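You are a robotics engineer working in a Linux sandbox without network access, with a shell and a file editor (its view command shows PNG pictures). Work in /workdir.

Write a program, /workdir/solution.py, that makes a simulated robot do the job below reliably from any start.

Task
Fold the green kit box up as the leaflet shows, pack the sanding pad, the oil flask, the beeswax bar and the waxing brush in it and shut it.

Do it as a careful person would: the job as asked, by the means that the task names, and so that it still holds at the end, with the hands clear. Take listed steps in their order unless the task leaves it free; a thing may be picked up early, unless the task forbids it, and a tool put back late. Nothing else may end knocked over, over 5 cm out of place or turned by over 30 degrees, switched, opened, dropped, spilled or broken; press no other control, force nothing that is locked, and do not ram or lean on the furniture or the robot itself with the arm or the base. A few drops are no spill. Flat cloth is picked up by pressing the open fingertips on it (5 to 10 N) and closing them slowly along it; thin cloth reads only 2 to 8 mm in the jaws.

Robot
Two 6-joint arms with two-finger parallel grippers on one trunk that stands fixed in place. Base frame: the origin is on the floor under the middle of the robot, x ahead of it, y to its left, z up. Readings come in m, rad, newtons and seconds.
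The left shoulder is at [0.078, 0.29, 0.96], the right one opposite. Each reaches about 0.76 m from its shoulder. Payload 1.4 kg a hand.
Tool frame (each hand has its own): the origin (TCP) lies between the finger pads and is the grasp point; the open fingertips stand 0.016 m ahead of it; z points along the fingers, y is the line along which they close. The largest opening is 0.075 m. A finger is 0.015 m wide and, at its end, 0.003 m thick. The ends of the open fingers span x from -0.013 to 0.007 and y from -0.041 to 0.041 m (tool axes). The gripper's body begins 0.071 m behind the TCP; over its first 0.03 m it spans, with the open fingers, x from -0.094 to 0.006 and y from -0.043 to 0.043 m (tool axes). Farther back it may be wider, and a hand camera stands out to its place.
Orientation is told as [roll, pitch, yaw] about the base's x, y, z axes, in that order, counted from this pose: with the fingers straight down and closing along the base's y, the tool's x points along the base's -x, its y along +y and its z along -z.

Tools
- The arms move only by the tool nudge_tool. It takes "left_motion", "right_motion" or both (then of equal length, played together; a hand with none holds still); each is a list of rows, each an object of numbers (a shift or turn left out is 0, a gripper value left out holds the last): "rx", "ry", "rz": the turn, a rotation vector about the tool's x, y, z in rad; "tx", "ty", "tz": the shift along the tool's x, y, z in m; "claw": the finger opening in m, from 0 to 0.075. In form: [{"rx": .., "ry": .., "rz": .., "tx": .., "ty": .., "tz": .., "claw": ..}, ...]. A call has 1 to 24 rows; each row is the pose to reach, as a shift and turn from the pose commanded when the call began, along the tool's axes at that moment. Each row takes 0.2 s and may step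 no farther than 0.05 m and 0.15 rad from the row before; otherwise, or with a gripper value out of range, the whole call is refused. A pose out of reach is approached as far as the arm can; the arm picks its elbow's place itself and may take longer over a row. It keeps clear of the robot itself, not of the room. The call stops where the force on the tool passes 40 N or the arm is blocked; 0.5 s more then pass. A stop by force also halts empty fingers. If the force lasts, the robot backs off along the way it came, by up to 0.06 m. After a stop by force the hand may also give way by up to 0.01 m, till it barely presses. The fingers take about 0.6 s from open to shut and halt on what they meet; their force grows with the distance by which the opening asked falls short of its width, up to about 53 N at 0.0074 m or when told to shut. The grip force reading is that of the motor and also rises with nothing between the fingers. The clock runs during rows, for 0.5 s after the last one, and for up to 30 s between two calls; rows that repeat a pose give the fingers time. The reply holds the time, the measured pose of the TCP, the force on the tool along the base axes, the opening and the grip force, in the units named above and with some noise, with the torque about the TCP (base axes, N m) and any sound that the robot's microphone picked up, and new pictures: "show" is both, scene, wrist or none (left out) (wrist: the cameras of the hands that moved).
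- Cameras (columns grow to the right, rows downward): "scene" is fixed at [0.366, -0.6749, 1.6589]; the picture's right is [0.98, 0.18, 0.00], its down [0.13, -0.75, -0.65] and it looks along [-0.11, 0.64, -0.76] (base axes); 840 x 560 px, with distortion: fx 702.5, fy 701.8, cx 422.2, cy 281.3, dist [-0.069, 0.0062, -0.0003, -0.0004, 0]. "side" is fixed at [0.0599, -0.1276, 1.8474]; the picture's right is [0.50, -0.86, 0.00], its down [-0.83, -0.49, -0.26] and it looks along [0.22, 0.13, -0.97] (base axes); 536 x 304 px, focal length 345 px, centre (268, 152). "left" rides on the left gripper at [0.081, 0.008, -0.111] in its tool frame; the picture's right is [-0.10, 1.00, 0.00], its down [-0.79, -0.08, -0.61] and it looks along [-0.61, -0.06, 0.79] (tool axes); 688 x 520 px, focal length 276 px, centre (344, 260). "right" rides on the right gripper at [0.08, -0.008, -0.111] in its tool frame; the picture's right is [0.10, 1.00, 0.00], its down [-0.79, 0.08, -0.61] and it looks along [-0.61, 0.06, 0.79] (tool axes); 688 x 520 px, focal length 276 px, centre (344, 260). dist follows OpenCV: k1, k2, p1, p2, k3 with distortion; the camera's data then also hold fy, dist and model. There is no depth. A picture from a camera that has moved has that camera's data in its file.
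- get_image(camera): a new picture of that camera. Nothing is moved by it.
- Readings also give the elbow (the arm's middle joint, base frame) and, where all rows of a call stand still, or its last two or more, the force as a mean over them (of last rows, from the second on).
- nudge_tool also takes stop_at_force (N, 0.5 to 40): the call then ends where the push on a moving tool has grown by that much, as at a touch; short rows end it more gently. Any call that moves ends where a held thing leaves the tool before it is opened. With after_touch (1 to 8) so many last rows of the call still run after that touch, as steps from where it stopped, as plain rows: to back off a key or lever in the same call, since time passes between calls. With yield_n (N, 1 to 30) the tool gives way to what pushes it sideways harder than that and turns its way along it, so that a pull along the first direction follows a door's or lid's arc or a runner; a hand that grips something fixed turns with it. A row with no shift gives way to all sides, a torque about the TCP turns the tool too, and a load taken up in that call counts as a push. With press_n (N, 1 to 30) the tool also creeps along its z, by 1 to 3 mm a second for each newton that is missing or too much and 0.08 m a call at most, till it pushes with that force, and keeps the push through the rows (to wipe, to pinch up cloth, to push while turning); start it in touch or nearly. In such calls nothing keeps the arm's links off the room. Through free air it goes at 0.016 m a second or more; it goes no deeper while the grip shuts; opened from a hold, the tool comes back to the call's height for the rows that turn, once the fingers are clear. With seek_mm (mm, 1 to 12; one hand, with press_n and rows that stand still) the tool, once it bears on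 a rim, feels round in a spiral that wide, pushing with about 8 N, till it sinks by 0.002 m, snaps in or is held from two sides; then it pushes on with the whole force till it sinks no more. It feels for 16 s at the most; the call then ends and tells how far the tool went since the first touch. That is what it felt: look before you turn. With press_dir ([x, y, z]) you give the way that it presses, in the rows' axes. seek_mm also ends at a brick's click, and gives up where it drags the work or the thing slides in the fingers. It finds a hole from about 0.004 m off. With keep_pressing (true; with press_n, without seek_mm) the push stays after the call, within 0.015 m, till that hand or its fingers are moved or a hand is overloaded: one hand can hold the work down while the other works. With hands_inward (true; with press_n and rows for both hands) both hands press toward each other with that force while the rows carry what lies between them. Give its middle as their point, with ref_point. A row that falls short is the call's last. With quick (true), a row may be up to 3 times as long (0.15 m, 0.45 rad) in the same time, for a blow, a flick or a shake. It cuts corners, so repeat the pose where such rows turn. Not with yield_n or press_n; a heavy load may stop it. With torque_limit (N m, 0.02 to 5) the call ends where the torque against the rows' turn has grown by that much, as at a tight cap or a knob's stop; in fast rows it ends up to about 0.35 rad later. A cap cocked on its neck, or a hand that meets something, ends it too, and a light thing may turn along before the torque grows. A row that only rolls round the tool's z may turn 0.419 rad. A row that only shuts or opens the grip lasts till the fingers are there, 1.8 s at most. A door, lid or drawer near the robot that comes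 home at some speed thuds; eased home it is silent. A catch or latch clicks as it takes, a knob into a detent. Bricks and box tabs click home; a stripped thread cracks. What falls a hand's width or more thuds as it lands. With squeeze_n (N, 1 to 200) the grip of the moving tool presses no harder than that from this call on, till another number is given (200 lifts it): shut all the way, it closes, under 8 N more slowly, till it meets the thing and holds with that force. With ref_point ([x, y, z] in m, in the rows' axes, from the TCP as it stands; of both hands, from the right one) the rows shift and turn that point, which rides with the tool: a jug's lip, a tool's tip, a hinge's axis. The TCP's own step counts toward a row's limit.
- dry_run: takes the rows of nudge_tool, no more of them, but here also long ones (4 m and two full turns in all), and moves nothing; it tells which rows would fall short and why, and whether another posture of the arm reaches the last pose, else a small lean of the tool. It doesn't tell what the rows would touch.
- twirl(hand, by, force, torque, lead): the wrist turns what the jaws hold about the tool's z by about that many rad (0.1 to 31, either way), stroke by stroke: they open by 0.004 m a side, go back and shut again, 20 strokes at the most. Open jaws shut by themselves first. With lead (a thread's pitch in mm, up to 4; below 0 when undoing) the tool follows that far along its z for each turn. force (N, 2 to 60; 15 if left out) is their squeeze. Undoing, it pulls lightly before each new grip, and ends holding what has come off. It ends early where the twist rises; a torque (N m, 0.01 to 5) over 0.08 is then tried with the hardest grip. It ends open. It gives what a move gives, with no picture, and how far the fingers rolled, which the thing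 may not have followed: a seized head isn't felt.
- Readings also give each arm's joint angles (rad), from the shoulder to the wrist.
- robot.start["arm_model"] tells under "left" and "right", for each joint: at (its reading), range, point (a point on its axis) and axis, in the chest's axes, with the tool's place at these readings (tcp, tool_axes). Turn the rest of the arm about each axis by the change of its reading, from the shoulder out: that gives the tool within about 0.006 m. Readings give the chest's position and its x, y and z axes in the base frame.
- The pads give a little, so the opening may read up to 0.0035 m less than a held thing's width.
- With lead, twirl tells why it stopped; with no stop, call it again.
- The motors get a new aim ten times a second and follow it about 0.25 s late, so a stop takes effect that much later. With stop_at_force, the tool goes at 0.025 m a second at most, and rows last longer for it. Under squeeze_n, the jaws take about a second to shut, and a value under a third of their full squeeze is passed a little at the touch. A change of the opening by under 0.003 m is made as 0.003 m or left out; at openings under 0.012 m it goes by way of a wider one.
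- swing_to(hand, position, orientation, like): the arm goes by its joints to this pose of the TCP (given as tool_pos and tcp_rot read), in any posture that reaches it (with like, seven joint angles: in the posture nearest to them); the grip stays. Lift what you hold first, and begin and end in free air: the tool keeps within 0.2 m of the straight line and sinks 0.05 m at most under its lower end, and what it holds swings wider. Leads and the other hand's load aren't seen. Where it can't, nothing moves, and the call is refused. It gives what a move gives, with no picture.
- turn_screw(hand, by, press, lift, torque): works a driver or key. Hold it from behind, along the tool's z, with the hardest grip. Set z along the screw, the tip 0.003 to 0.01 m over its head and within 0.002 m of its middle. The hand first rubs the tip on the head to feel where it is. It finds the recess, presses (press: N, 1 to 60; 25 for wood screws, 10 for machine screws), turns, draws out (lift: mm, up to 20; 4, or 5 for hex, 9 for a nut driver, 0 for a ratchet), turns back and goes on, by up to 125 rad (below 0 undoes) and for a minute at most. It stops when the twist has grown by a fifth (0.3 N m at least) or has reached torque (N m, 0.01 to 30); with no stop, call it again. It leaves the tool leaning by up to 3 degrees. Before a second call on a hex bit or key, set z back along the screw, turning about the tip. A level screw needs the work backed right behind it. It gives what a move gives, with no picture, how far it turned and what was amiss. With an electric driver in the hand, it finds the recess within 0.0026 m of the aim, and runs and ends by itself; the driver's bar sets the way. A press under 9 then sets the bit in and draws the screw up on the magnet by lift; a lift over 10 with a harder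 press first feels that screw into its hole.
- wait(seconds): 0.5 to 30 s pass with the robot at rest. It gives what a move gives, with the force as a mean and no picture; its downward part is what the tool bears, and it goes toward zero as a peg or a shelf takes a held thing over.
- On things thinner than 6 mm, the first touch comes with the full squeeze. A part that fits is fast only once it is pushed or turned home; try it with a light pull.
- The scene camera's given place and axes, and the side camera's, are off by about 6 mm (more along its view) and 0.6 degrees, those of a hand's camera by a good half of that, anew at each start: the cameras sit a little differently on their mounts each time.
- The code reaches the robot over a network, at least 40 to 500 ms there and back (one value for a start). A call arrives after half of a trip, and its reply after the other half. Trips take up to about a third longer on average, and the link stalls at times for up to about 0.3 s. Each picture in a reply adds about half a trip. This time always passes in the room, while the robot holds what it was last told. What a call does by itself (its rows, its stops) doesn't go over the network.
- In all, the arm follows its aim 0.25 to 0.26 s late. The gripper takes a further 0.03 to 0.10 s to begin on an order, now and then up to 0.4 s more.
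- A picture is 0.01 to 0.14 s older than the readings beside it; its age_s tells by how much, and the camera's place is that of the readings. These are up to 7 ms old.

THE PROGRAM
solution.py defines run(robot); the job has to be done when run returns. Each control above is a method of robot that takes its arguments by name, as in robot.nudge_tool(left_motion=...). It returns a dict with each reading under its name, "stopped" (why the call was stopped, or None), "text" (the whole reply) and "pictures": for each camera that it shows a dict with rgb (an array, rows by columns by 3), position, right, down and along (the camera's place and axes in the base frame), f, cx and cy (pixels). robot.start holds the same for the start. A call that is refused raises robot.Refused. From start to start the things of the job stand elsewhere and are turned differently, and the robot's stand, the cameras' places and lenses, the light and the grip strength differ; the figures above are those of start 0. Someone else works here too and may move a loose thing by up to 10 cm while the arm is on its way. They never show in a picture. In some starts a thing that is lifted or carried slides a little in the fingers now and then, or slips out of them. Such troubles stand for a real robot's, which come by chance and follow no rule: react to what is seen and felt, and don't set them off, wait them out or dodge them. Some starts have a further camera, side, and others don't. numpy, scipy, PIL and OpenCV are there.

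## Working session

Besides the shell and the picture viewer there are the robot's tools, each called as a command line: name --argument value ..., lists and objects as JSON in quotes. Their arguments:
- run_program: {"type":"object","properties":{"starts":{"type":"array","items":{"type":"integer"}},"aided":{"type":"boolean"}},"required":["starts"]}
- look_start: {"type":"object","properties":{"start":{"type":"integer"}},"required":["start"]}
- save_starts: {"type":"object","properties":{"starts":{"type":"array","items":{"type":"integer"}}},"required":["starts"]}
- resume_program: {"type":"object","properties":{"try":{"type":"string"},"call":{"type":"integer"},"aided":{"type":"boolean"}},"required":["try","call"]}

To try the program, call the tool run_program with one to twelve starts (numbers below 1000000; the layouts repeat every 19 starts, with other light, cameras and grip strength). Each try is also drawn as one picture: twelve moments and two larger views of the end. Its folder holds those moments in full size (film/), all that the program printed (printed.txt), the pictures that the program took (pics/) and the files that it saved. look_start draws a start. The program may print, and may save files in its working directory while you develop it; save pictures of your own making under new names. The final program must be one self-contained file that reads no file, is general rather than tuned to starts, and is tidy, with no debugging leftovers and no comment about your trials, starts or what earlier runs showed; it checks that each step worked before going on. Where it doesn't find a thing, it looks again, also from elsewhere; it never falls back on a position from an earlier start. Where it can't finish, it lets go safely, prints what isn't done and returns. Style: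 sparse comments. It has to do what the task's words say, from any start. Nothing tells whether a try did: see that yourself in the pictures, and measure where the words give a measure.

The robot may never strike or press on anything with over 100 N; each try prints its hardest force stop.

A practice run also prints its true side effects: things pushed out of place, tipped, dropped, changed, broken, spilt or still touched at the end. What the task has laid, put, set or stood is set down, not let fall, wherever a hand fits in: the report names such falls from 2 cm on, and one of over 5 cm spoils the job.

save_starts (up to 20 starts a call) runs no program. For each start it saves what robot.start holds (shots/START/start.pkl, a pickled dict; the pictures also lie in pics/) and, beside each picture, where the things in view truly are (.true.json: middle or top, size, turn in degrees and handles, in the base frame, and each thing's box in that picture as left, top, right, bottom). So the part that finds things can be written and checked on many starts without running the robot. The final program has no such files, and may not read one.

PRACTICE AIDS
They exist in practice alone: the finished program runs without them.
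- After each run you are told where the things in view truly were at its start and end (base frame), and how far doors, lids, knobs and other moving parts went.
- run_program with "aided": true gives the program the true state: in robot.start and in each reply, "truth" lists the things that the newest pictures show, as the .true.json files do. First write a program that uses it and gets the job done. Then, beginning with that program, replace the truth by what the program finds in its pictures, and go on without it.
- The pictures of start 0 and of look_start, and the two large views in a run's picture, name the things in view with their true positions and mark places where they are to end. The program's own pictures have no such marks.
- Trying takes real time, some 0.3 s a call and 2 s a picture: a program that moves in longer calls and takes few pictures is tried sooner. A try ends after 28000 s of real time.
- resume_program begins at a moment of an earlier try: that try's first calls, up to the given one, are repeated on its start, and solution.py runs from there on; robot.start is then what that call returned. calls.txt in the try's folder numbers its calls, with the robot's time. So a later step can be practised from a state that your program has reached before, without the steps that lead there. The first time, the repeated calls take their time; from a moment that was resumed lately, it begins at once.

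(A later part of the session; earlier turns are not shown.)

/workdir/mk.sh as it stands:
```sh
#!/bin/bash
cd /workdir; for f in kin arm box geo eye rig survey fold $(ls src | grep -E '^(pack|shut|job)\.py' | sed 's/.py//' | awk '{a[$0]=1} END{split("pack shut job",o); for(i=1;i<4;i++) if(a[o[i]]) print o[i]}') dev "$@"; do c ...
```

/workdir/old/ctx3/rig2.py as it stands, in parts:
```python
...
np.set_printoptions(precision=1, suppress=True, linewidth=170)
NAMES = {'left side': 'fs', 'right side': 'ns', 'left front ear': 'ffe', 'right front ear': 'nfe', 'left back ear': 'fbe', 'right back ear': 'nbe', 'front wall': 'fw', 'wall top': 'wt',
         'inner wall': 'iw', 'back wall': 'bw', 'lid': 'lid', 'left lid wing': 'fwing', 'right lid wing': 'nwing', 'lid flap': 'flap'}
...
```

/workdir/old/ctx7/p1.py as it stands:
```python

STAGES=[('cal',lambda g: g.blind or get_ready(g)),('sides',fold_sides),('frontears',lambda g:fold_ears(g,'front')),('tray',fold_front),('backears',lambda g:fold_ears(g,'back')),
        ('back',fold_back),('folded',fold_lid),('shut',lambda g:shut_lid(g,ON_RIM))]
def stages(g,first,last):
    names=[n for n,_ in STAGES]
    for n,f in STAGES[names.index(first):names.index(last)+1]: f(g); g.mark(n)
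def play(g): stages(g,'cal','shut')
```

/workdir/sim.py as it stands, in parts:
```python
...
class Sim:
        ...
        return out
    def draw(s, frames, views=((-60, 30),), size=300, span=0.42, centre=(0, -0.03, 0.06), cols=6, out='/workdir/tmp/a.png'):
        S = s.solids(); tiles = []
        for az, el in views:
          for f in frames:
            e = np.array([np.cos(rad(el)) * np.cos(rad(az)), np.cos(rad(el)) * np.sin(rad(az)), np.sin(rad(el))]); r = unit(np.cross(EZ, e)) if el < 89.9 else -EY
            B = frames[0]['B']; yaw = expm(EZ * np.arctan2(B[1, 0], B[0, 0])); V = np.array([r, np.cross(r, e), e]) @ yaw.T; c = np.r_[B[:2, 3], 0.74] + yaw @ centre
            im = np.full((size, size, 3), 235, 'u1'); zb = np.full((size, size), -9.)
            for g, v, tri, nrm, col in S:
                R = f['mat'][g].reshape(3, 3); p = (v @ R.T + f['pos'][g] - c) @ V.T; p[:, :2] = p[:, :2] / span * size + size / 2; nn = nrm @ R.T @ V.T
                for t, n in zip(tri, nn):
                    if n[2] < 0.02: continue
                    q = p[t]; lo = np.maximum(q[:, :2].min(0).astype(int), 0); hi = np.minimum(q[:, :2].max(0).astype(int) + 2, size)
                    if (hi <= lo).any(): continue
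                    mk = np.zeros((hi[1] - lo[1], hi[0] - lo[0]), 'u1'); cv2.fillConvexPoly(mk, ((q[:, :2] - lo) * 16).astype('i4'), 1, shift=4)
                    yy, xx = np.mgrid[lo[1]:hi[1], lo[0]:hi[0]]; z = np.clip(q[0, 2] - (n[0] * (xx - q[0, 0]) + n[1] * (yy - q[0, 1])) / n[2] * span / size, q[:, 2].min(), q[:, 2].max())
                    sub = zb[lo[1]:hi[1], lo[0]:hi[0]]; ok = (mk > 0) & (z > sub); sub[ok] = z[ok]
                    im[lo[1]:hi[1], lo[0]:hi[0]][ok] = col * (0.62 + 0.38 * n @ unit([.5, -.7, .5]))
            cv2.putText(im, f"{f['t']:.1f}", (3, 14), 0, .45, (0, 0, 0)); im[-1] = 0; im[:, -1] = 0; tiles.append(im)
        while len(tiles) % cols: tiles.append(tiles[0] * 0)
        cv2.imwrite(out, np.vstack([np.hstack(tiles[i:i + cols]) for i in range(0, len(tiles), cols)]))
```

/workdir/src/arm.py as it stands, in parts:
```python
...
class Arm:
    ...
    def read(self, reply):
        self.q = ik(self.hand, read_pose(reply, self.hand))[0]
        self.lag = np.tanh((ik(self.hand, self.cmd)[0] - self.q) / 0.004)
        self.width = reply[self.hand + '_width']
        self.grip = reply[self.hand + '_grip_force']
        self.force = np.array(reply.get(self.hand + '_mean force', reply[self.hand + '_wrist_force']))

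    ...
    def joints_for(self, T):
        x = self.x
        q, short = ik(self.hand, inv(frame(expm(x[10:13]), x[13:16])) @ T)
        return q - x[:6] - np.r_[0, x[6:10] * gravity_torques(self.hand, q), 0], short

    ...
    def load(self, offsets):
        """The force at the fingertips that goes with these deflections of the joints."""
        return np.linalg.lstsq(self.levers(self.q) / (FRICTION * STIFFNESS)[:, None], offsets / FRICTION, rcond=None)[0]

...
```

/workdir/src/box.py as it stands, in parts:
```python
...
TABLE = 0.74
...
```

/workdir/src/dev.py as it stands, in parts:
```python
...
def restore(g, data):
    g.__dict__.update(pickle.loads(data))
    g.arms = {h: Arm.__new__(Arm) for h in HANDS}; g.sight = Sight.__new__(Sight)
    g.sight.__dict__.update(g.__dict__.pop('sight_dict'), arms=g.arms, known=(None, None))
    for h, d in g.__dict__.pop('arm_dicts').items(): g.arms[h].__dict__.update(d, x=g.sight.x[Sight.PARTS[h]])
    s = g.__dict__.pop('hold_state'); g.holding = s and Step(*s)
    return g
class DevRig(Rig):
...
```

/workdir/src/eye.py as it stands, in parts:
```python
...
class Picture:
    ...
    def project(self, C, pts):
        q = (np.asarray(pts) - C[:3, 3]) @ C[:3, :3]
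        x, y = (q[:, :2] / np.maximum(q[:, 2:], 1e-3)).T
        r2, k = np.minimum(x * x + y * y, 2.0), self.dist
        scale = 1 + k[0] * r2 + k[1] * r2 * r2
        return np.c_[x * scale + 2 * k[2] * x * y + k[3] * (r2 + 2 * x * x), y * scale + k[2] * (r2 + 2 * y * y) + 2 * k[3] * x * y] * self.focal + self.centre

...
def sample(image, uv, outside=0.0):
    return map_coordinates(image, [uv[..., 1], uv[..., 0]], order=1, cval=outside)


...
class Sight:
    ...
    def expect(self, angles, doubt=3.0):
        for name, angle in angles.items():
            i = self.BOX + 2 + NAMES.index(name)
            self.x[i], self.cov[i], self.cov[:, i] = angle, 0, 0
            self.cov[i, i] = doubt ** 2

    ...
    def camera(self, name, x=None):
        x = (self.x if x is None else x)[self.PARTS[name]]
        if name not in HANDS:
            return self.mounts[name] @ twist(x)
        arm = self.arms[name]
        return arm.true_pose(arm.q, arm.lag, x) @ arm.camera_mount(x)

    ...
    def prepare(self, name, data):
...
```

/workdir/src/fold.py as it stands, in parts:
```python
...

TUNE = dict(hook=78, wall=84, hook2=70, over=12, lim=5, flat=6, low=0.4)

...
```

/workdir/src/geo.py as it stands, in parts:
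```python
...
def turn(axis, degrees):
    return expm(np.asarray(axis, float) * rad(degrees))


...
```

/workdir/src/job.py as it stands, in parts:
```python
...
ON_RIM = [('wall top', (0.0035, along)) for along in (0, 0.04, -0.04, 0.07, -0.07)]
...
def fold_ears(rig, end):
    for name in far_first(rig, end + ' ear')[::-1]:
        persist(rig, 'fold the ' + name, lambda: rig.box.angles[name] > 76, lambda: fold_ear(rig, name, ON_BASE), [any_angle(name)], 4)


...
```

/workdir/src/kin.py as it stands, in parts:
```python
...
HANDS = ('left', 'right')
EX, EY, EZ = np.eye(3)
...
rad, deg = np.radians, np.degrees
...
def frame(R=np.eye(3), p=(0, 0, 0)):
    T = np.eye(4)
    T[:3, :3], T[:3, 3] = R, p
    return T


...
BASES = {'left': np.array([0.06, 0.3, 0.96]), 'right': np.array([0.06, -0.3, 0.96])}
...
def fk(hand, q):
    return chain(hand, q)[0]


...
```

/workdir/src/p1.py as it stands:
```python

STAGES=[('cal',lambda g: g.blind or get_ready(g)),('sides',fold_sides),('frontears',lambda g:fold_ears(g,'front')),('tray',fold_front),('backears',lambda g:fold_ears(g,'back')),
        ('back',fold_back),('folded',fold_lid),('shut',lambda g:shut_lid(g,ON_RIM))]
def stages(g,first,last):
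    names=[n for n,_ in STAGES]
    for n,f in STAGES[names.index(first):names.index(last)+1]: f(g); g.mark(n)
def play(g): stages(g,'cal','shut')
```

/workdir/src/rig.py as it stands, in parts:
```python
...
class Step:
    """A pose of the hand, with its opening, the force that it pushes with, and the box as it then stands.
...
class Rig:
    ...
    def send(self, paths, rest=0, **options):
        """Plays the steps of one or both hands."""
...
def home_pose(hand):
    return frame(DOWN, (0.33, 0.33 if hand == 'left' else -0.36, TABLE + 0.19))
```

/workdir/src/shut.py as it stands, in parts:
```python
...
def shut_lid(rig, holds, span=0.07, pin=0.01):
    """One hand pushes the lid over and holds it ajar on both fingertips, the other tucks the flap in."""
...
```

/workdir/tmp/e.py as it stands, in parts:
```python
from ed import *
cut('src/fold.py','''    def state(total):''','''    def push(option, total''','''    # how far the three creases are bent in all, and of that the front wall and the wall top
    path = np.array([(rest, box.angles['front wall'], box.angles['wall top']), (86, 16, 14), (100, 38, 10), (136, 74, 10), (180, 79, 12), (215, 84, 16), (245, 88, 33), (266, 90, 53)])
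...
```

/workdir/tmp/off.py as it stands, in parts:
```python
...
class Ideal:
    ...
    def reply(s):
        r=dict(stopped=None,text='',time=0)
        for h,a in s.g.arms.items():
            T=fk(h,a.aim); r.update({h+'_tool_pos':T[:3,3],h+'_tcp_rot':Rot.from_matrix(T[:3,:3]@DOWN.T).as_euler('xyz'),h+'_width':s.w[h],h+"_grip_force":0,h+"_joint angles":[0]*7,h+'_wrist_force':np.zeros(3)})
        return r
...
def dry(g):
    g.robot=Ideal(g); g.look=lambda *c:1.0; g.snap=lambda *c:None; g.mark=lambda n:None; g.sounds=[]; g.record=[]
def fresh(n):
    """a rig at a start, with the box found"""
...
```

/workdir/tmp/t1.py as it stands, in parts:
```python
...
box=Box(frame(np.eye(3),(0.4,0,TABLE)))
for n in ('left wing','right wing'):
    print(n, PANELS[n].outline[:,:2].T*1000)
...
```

View /workdir/start0/pics/000_scene.png

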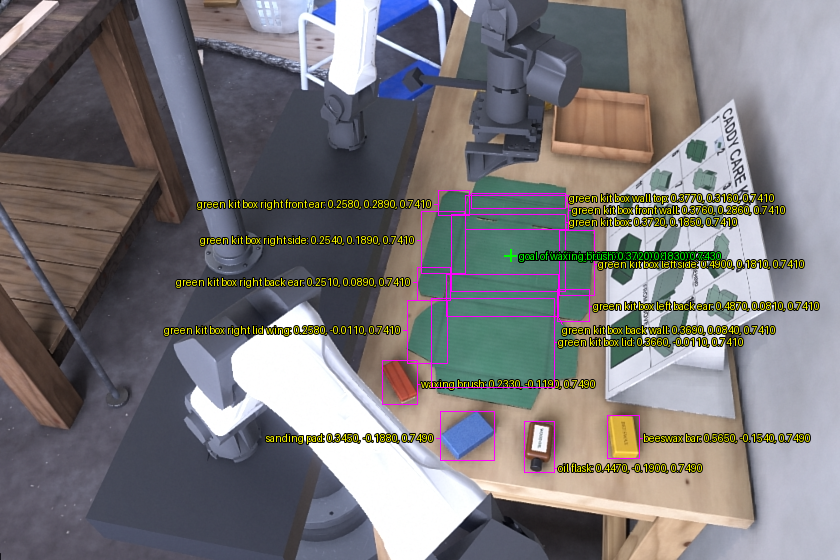

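```bash
cd /workdir && ls runs | tr '\n' ' '; ls runs/040_start9 | head -30; tail -5 runs/040_start9/printed.txt; cat tmp/off.py tmp/lab.py tmp/cov.sh tmp/cov.py 2>/dev/null | head -150
```

```text
002_start0 003_start15 003_start9 004_start15 005_start15 006_start15 007_start15 008_start15 009_start15 010_start15 011_start15 012_start15 013_start15 014_start15 015_start15 016_start15 017_start15 018_start15 019_start0 019_start15 019_start5 020_start15 021_start12 021_start15 021_start5 022_start12 022_start15 022_start5 023_start15 024_start15 025_start15 026_start15 027_start15 028_start15 029_start15 030_start15 031_start15 032_start15 033_start15 034_start15 035_start15 036_start15 037_start15 038_start15 039_start15 040_start12 040_start14 040_start3 040_start9 041_start12 calls.txt
ck_backears_478.txt
ck_cal_26.txt
ck_frontears_296.txt
ck_peeled_326.txt
ck_rolled_407.txt
ck_sides_181.txt
ck_tray_425.txt
film
film.png
log.pkl
log.txt
pics
printed.txt
record.pkl
solution.py
TROUBLE could not raise the back wall
# offline: load a checkpoint
import sys,glob,os; os.chdir('/workdir/tmp')
for f in 'kin arm box geo eye rig survey fold pack shut job dev'.split():
    if os.path.exists(f'/workdir/src/{f}.py'): exec(compile(open(f'/workdir/src/{f}.py').read(), f, 'exec'))
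def ck(run,mark):
    g=DevRig.__new__(DevRig); restore(g, zlib.decompress(base64.b64decode(open(glob.glob(f'/workdir/runs/{run}*/ck_{mark}_*.txt')[0]).read()))); return g
def why(g,hand,steps,rival=None):
    for s in steps:
        c,q=g.reach_cost(hand,s.T); r=g.room_cost(hand,s,q,rival); print(f'  reach {c:.1f} room {r:.1f} strain {g.strain_cost(hand,s,q):.1f}',deg(q).round(),{k:round(v*1000) for k,v in g.tight.items() if v<0})
class Ideal:
    """a robot that goes exactly where it's told"""
    class Refused(Exception): pass
    def __init__(s,g): s.g=g; s.w={h:g.arms[h].width for h in HANDS}; s.calls=0; s.rows=0
    def reply(s):
        r=dict(stopped=None,text='',time=0)
        for h,a in s.g.arms.items():
            T=fk(h,a.aim); r.update({h+'_tool_pos':T[:3,3],h+'_tcp_rot':Rot.from_matrix(T[:3,:3]@DOWN.T).as_euler('xyz'),h+'_width':s.w[h],h+"_grip_force":0,h+"_joint angles":[0]*7,h+'_wrist_force':np.zeros(3)})
        return r
    def nudge_tool(s,**k):
        s.calls+=1
        for h in HANDS:
            for w in k.get(h+'_motion') or []: s.w[h]=w.get('claw',s.w[h]) if k.get('squeeze_n',99)>20 else s.w[h]; s.rows+=1
        return s.reply()
    def wait(s,**k): return s.reply()
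    def swing_to(s,**k): return s.reply()
def dry(g):
    g.robot=Ideal(g); g.look=lambda *c:1.0; g.snap=lambda *c:None; g.mark=lambda n:None; g.sounds=[]; g.record=[]
def fresh(n):
    """a rig at a start, with the box found"""
    f=f'/workdir/tmp/fresh_{n}.pkl'
    if os.path.exists(f): return restore(DevRig.__new__(DevRig),open(f,'rb').read())
    class R: start=pickle.load(open(f'/workdir/shots/{n}/start.pkl','rb')); Refused=Exception
    g=DevRig(R)
    P=[g.sight.prepare(c,d) for c,d in R.start['pictures'].items()]
    find_box(g,P); g.leaflet=find_leaflet(g,P)
    import json
    for p in glob.glob(f'/workdir/shots/{n}/pics/*.true.json'):
        d=json.load(open(p)); g.seen(dict(text='',truth=d if isinstance(d,list) else d['things']))
    open(f,'wb').write(dump(g)); return g
import sys,time,os; sys.path.insert(0,'/workdir'); os.chdir('/workdir/tmp')
import sim
for f in 'kin arm box geo eye rig survey fold pack shut job dev'.split():
    if os.path.exists(f'/workdir/src/{f}.py'): exec(compile(open(f'/workdir/src/{f}.py').read(), f, 'exec'))
BACKLASH*=0; PRIOR_MEAN[6:10]=0; DevRig.blind=True
NOISE=dict(shift=0.0); RNG=np.random.default_rng(0)
def _look(g,*c):
    g.seen(g.robot.robot.reply()); B=g.true_pose(); g.sight.x[56:59]=B[0,3],B[1,3],np.arctan2(B[1,0],B[0,0])
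    g.sight.x[56:58]+=RNG.normal(0,NOISE['shift'],2); return True
def inspect(g,choices): g.seen(g.robot.robot.reply()); g.peek(); say('=>',g.calls,g.status())
DevRig.look=_look; DevRig.snap=lambda g,*c:None; DevRig.mark=lambda g,n:say('MARK',n,g.status())
def _swing(s,hand,**k): s.cmd[hand]=read_pose({hand+'_tool_pos':k['position'],hand+'_tcp_rot':k['orientation']},hand); s.aim[hand]=ik(hand,s.cmd[hand])[0]; s.run(0.5); return s.reply()
sim.Sim.swing_to=_swing
def begin(n, most={}, **P):
    r=sim.Sim(n, **P); r.preset(most); g=DevRig(r); g.peek(); g.leaflet=frame(turn(EY,33),(sim.EDGE[n]+0.37,0.05,TABLE))
    for h in HANDS: g.travel(h,home_pose(h))
    return r,g
def save(r,g,name): pickle.dump((r,dump(g)),open(f'st_{name}.pkl','wb'))
def load(name):
    r,d=pickle.load(open(f'st_{name}.pkl','rb')); r.touch={}; r.frames=[]; r.start=r.reply()
    return r,DevRig(r,base64.b64encode(zlib.compress(d)))
def touches(r):
    print(sorted({(a.split('_')[0] if 'finger' not in a or a.split('_')[1] in ('16',) else a, b) for a,b in r.touch if not a.endswith('_16')}))
EARS={'left side':150,'right side':150,'left front ear':170,'right front ear':170}
#!/bin/bash
cd /workdir/tmp; export OMP_NUM_THREADS=1 OPENBLAS_NUM_THREADS=1; r=$1; shift
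echo ${@:-0 1 2 3 4 5 6 7 8 9 10 11 12 13 14 15 16 17 18} | xargs -n1 -P2 python3 cover.py $r 2>&1 | sort -n -s
```

```bash
cd /workdir && cat tmp/cover.py; grep -n "EDGE" sim.py | head -3; cat > tmp/lay.py <<'E'
exec(open('/workdir/tmp/off.py').read())
import matplotlib; matplotlib.use('Agg')
E
python3 -c "import matplotlib" ; python3 - <<'E'
import json,glob
d=json.load(open(glob.glob('/workdir/shots/0/pics/*scene*.true.json')[0]))
d=d if isinstance(d,list) else d['things']
for x in d:
    if 'green' not in x['name']: print(x)
E
```

```text
exec(open('/workdir/tmp/off.py').read()); exec(open('/workdir/src/p1.py').read())
def inspect(rig,choices): pass
out=[]
def say(*a):
    s=' '.join(map(str,a)); log.write(s+'\n')
    m=re.match(r'([lr]) (.*?) \(.*cost (-?[\d.]+)',s)
    if m: out.append(m[1].upper()+('^' if 'lift' in m[2] else '')+''.join(w[0] for w in m[2].split()[2:] or [m[2]])+(f':{float(m[3]):.0f}' if float(m[3])>7 else ''))
    if 'TRAVEL' in s: out.append('T'+s.split()[-1])
    if 'SETBACK' in s: out.append('[SB]')
first,last=sys.argv[1].split('-')
for n in map(int,sys.argv[2:]):
    log=open(f'/workdir/tmp/cov_{n}.txt','w'); out.clear(); t=time.time()
    names=[a for a,_ in STAGES]
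    g=fresh(n) if first=='sides' else restore(DevRig.__new__(DevRig),open(f'/workdir/tmp/cov_{n}_{names[names.index(first)-1]}.pkl','rb').read())
    dry(g); g.verbose=False; g.blind=True; g.held_state=lambda:None; g.errors=lambda:''; g.reply=g.robot.reply()
    def mark(name):
        keep={k:g.__dict__.pop(k) for k in list(g.__dict__) if callable(g.__dict__[k])}
        open(f'/workdir/tmp/cov_{n}_{name}.pkl','wb').write(dump(g)); g.__dict__.update(keep)
    g.mark=mark; g.peek=lambda:None
    try:
        if first=='sides':
            for h in HANDS: g.travel(h,home_pose(h))
        stages(g,first,last)
    except Trouble as e: out.append('!! '+str(e))
    print(n,f'{time.time()-t:.0f}s',' '.join(out),flush=True)
31:EDGE = [0.165, .215, .18, .32, .245, .215, .26, .2, .175, .185, .275, .275, .225, .215, .19, .268, .22, .315, .185]
71:    xe = EDGE[n]; ex = ''.join(f'<exclude body1="base" body2="{k}"/>' for k in PAN if 'ear' in k)
{'name': 'sanding pad', 'centre': [0.345, -0.188, 0.749], 'size': [0.066, 0.04, 0.018], 'yaw': 46.0, 'tilt': 0, 'foot_top_z': [0.74, 0.758], 'box': [440, 411, 494, 460]}
{'name': 'oil flask', 'centre': [0.447, -0.19, 0.749], 'size': [0.071, 0.036, 0.019], 'yaw': -93.0, 'tilt': 0, 'foot_top_z': [0.74, 0.759], 'box': [524, 421, 554, 472]}
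{'name': 'beeswax bar', 'centre': [0.565, -0.154, 0.749], 'size': [0.06, 0.034, 0.018], 'yaw': -83.0, 'tilt': 0, 'foot_top_z': [0.74, 0.758], 'box': [607, 415, 639, 458]}
{'name': 'waxing brush', 'centre': [0.233, -0.119, 0.749], 'size': [0.068, 0.028, 0.019], 'yaw': 127.0, 'tilt': 0, 'foot_top_z': [0.74, 0.759], 'box': [382, 360, 417, 404]}Traceback (most recent call last):
  File "<string>", line 1, in <module>
    import matplotlib
ModuleNotFoundError: No module named 'matplotlib'
```

```bash
cd /workdir && export OMP_NUM_THREADS=1 OPENBLAS_NUM_THREADS=1; cat > tmp/lay.py <<'E'
exec(open('/workdir/tmp/off.py').read())
import json
XE=[0.165, .215, .18, .32, .245, .215, .26, .2, .175, .185, .275, .275, .225, .215, .19, .268, .22, .315, .185]
def truth(n):
    out={}
    for p in glob.glob(f'/workdir/shots/{n}/pics/*.true.json'):
        d=json.load(open(p))
        for x in (d if isinstance(d,list) else d['things']): out[x['name']]=x
    return out
if __name__=='__main__':
  tiles=[]
  for n in range(19):
    g=fresh(n); st=pickle.load(open(f'/workdir/shots/{n}/start.pkl','rb'))
    P=g.sight.prepare('scene',st['pictures']['scene']); C=g.sight.camera('scene')
    c=0.0028; xs=np.arange(0.85,0.1,-c); ys=np.arange(0.62,-0.5,-c)
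    grid=np.stack(np.meshgrid(xs,ys,[TABLE],indexing='ij'),-1).reshape(-1,3); uv=P.project(C,grid).reshape(len(xs),len(ys),2)
    im=np.uint8(np.stack([sample(P.rgb[...,i],uv) for i in range(3)],-1)).copy()
    px=lambda p:(int((0.62-p[1])/c),int((0.85-p[0])/c))
    for h in HANDS: cv2.circle(im,px((0.1,BASES[h][1])),4,(255,255,0),-1)
    cv2.putText(im,str(n),(4,20),0,0.7,(255,0,0),2); tiles.append(im)
  tiles.append(tiles[0]*0)
  cv2.imwrite('/workdir/tmp/a.png',np.vstack([np.hstack(tiles[i:i+4]) for i in range(0,20,4)])[...,::-1])
E
python3 tmp/lay.py
```

```text
(no output)
```

View /workdir/tmp/a.png

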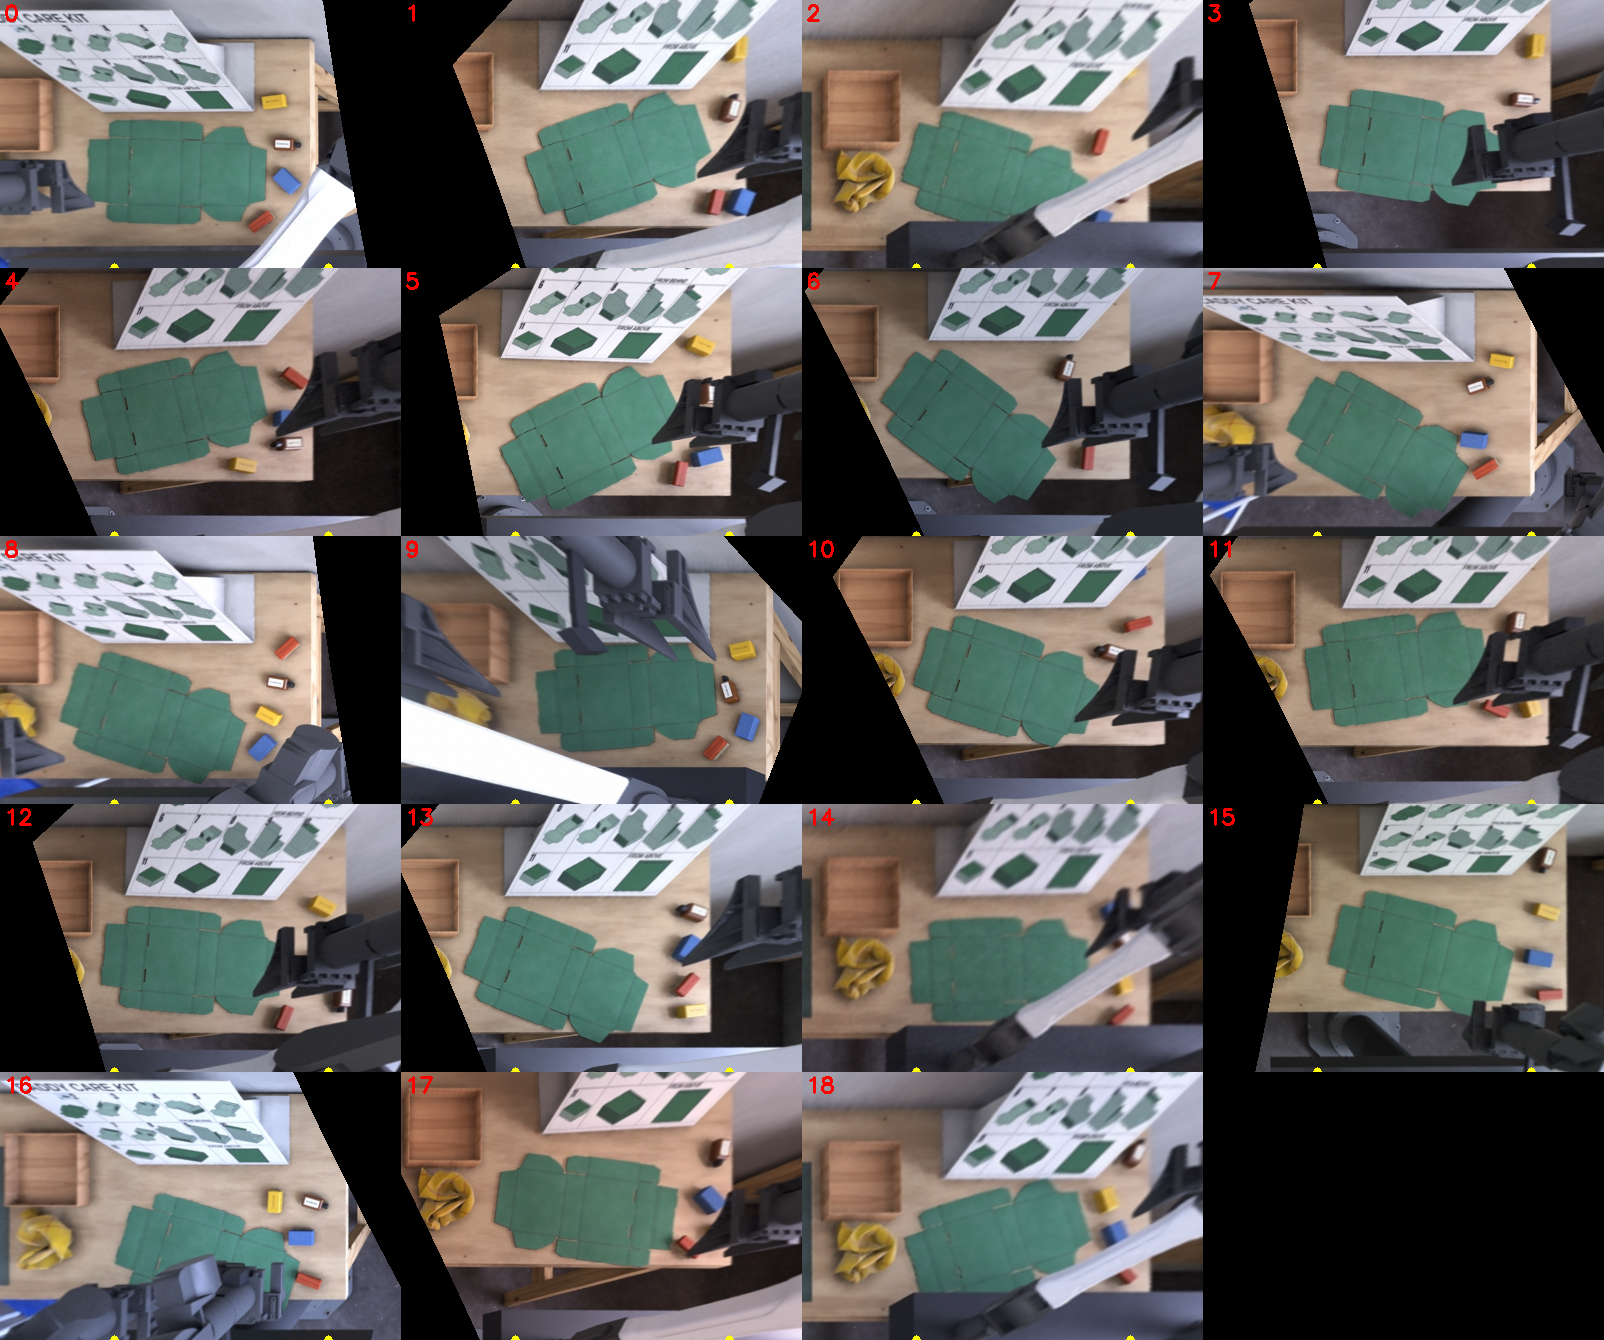

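```bash
cd /workdir && export OMP_NUM_THREADS=1 OPENBLAS_NUM_THREADS=1
python3 - <<'E'
import sys; sys.path.insert(0,'tmp'); from ed import *
sub('src/fold.py',"TUNE = dict(hook=78, wall=84, hook2=70, over=12, lim=5, flat=6, low=0.4)","TUNE = dict(hook=68, wall=86, hook2=66, over=0, lim=5, flat=8, low=0.7)")
E
cat > tmp/scan.py <<'E'
exec(open('/workdir/tmp/off.py').read()); exec(open('/workdir/src/p1.py').read())
def inspect(rig,choices): pass
out=[]
def say(*a):
    s=' '.join(map(str,a))
    m=re.match(r'([lr]) (.*?) \(.*cost (-?[\d.]+)',s)
    if m: out.append(m[1].upper()+('^' if 'lift' in m[2] else '')+''.join(w[0] for w in m[2].split()[2:] or [m[2]])+f':{float(m[3]):.0f}')
    if 'SETBACK' in s: out.append('[SB]')
x,y,yaw=map(float,sys.argv[1].split(','))
def make(angles):
    g=restore(DevRig.__new__(DevRig),open('/workdir/tmp/cov_15_tray.pkl','rb').read())
    dry(g); g.verbose=False; g.blind=True; g.held_state=lambda:None; g.errors=lambda:''; g.reply=g.robot.reply(); g.peek=lambda:None
    g.sight.x[56:59]=x,y,rad(yaw-180); g.leaflet=frame(turn(EY,33),(x+0.22,0.03,TABLE)); g.holder=None; g.sight.expect(angles)
    def travel(h,T,claw=None):
        a=g.arms[h]; a.aim=a.spring=a.q=a.joints_for(T)[0]; a.cmd=fk(h,a.aim); g.send({h:[Step(T,claw)]})
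    g.travel=travel
    for h in HANDS: g.travel(h,home_pose(h))
    return g
E_={'left back ear':88,'right back ear':88}
for angles,f in (({},lambda g:fold_ears(g,'back')),(E_,fold_back),({**E_,'back wall':18,'flap':18},fold_lid),({**E_,'back wall':18,'flap':55,'left wing':91,'right wing':91},lambda g:shut_lid(g,ON_RIM))):
    try: f(make(angles))
    except (Trouble,TypeError) as e: out.append('!!'+str(e)[10:30].replace(' ','_'))
    out.append('|')
print(sys.argv[1],' '.join(out),flush=True)
E
time python3 tmp/scan.py 0.40,0.2,180
cat > src/p2.py <<'E'
def play(g): stages(g,'cal','backears')
E
./mk.sh p1 p2
(for yaw in 180 160 200; do for x in 0.32 0.37 0.42 0.47; do for y in 0.08 0.15 0.22 0.29; do echo $x,$y,$yaw; done; done; done | xargs -n1 -P2 python3 tmp/scan.py > tmp/scan.txt 2>&1 &)
```

```text
0.40,0.2,180 Rrbe:3 Llbe:3 | R^f:0 Rbw:-1 | R^lw:4 Rlw:1 R^rw:3 Rrw:-2 Rf:-3 | Rl:19 Lt:0 |
real	0m41.954s
user	0m38.979s
sys	0m2.692s
```

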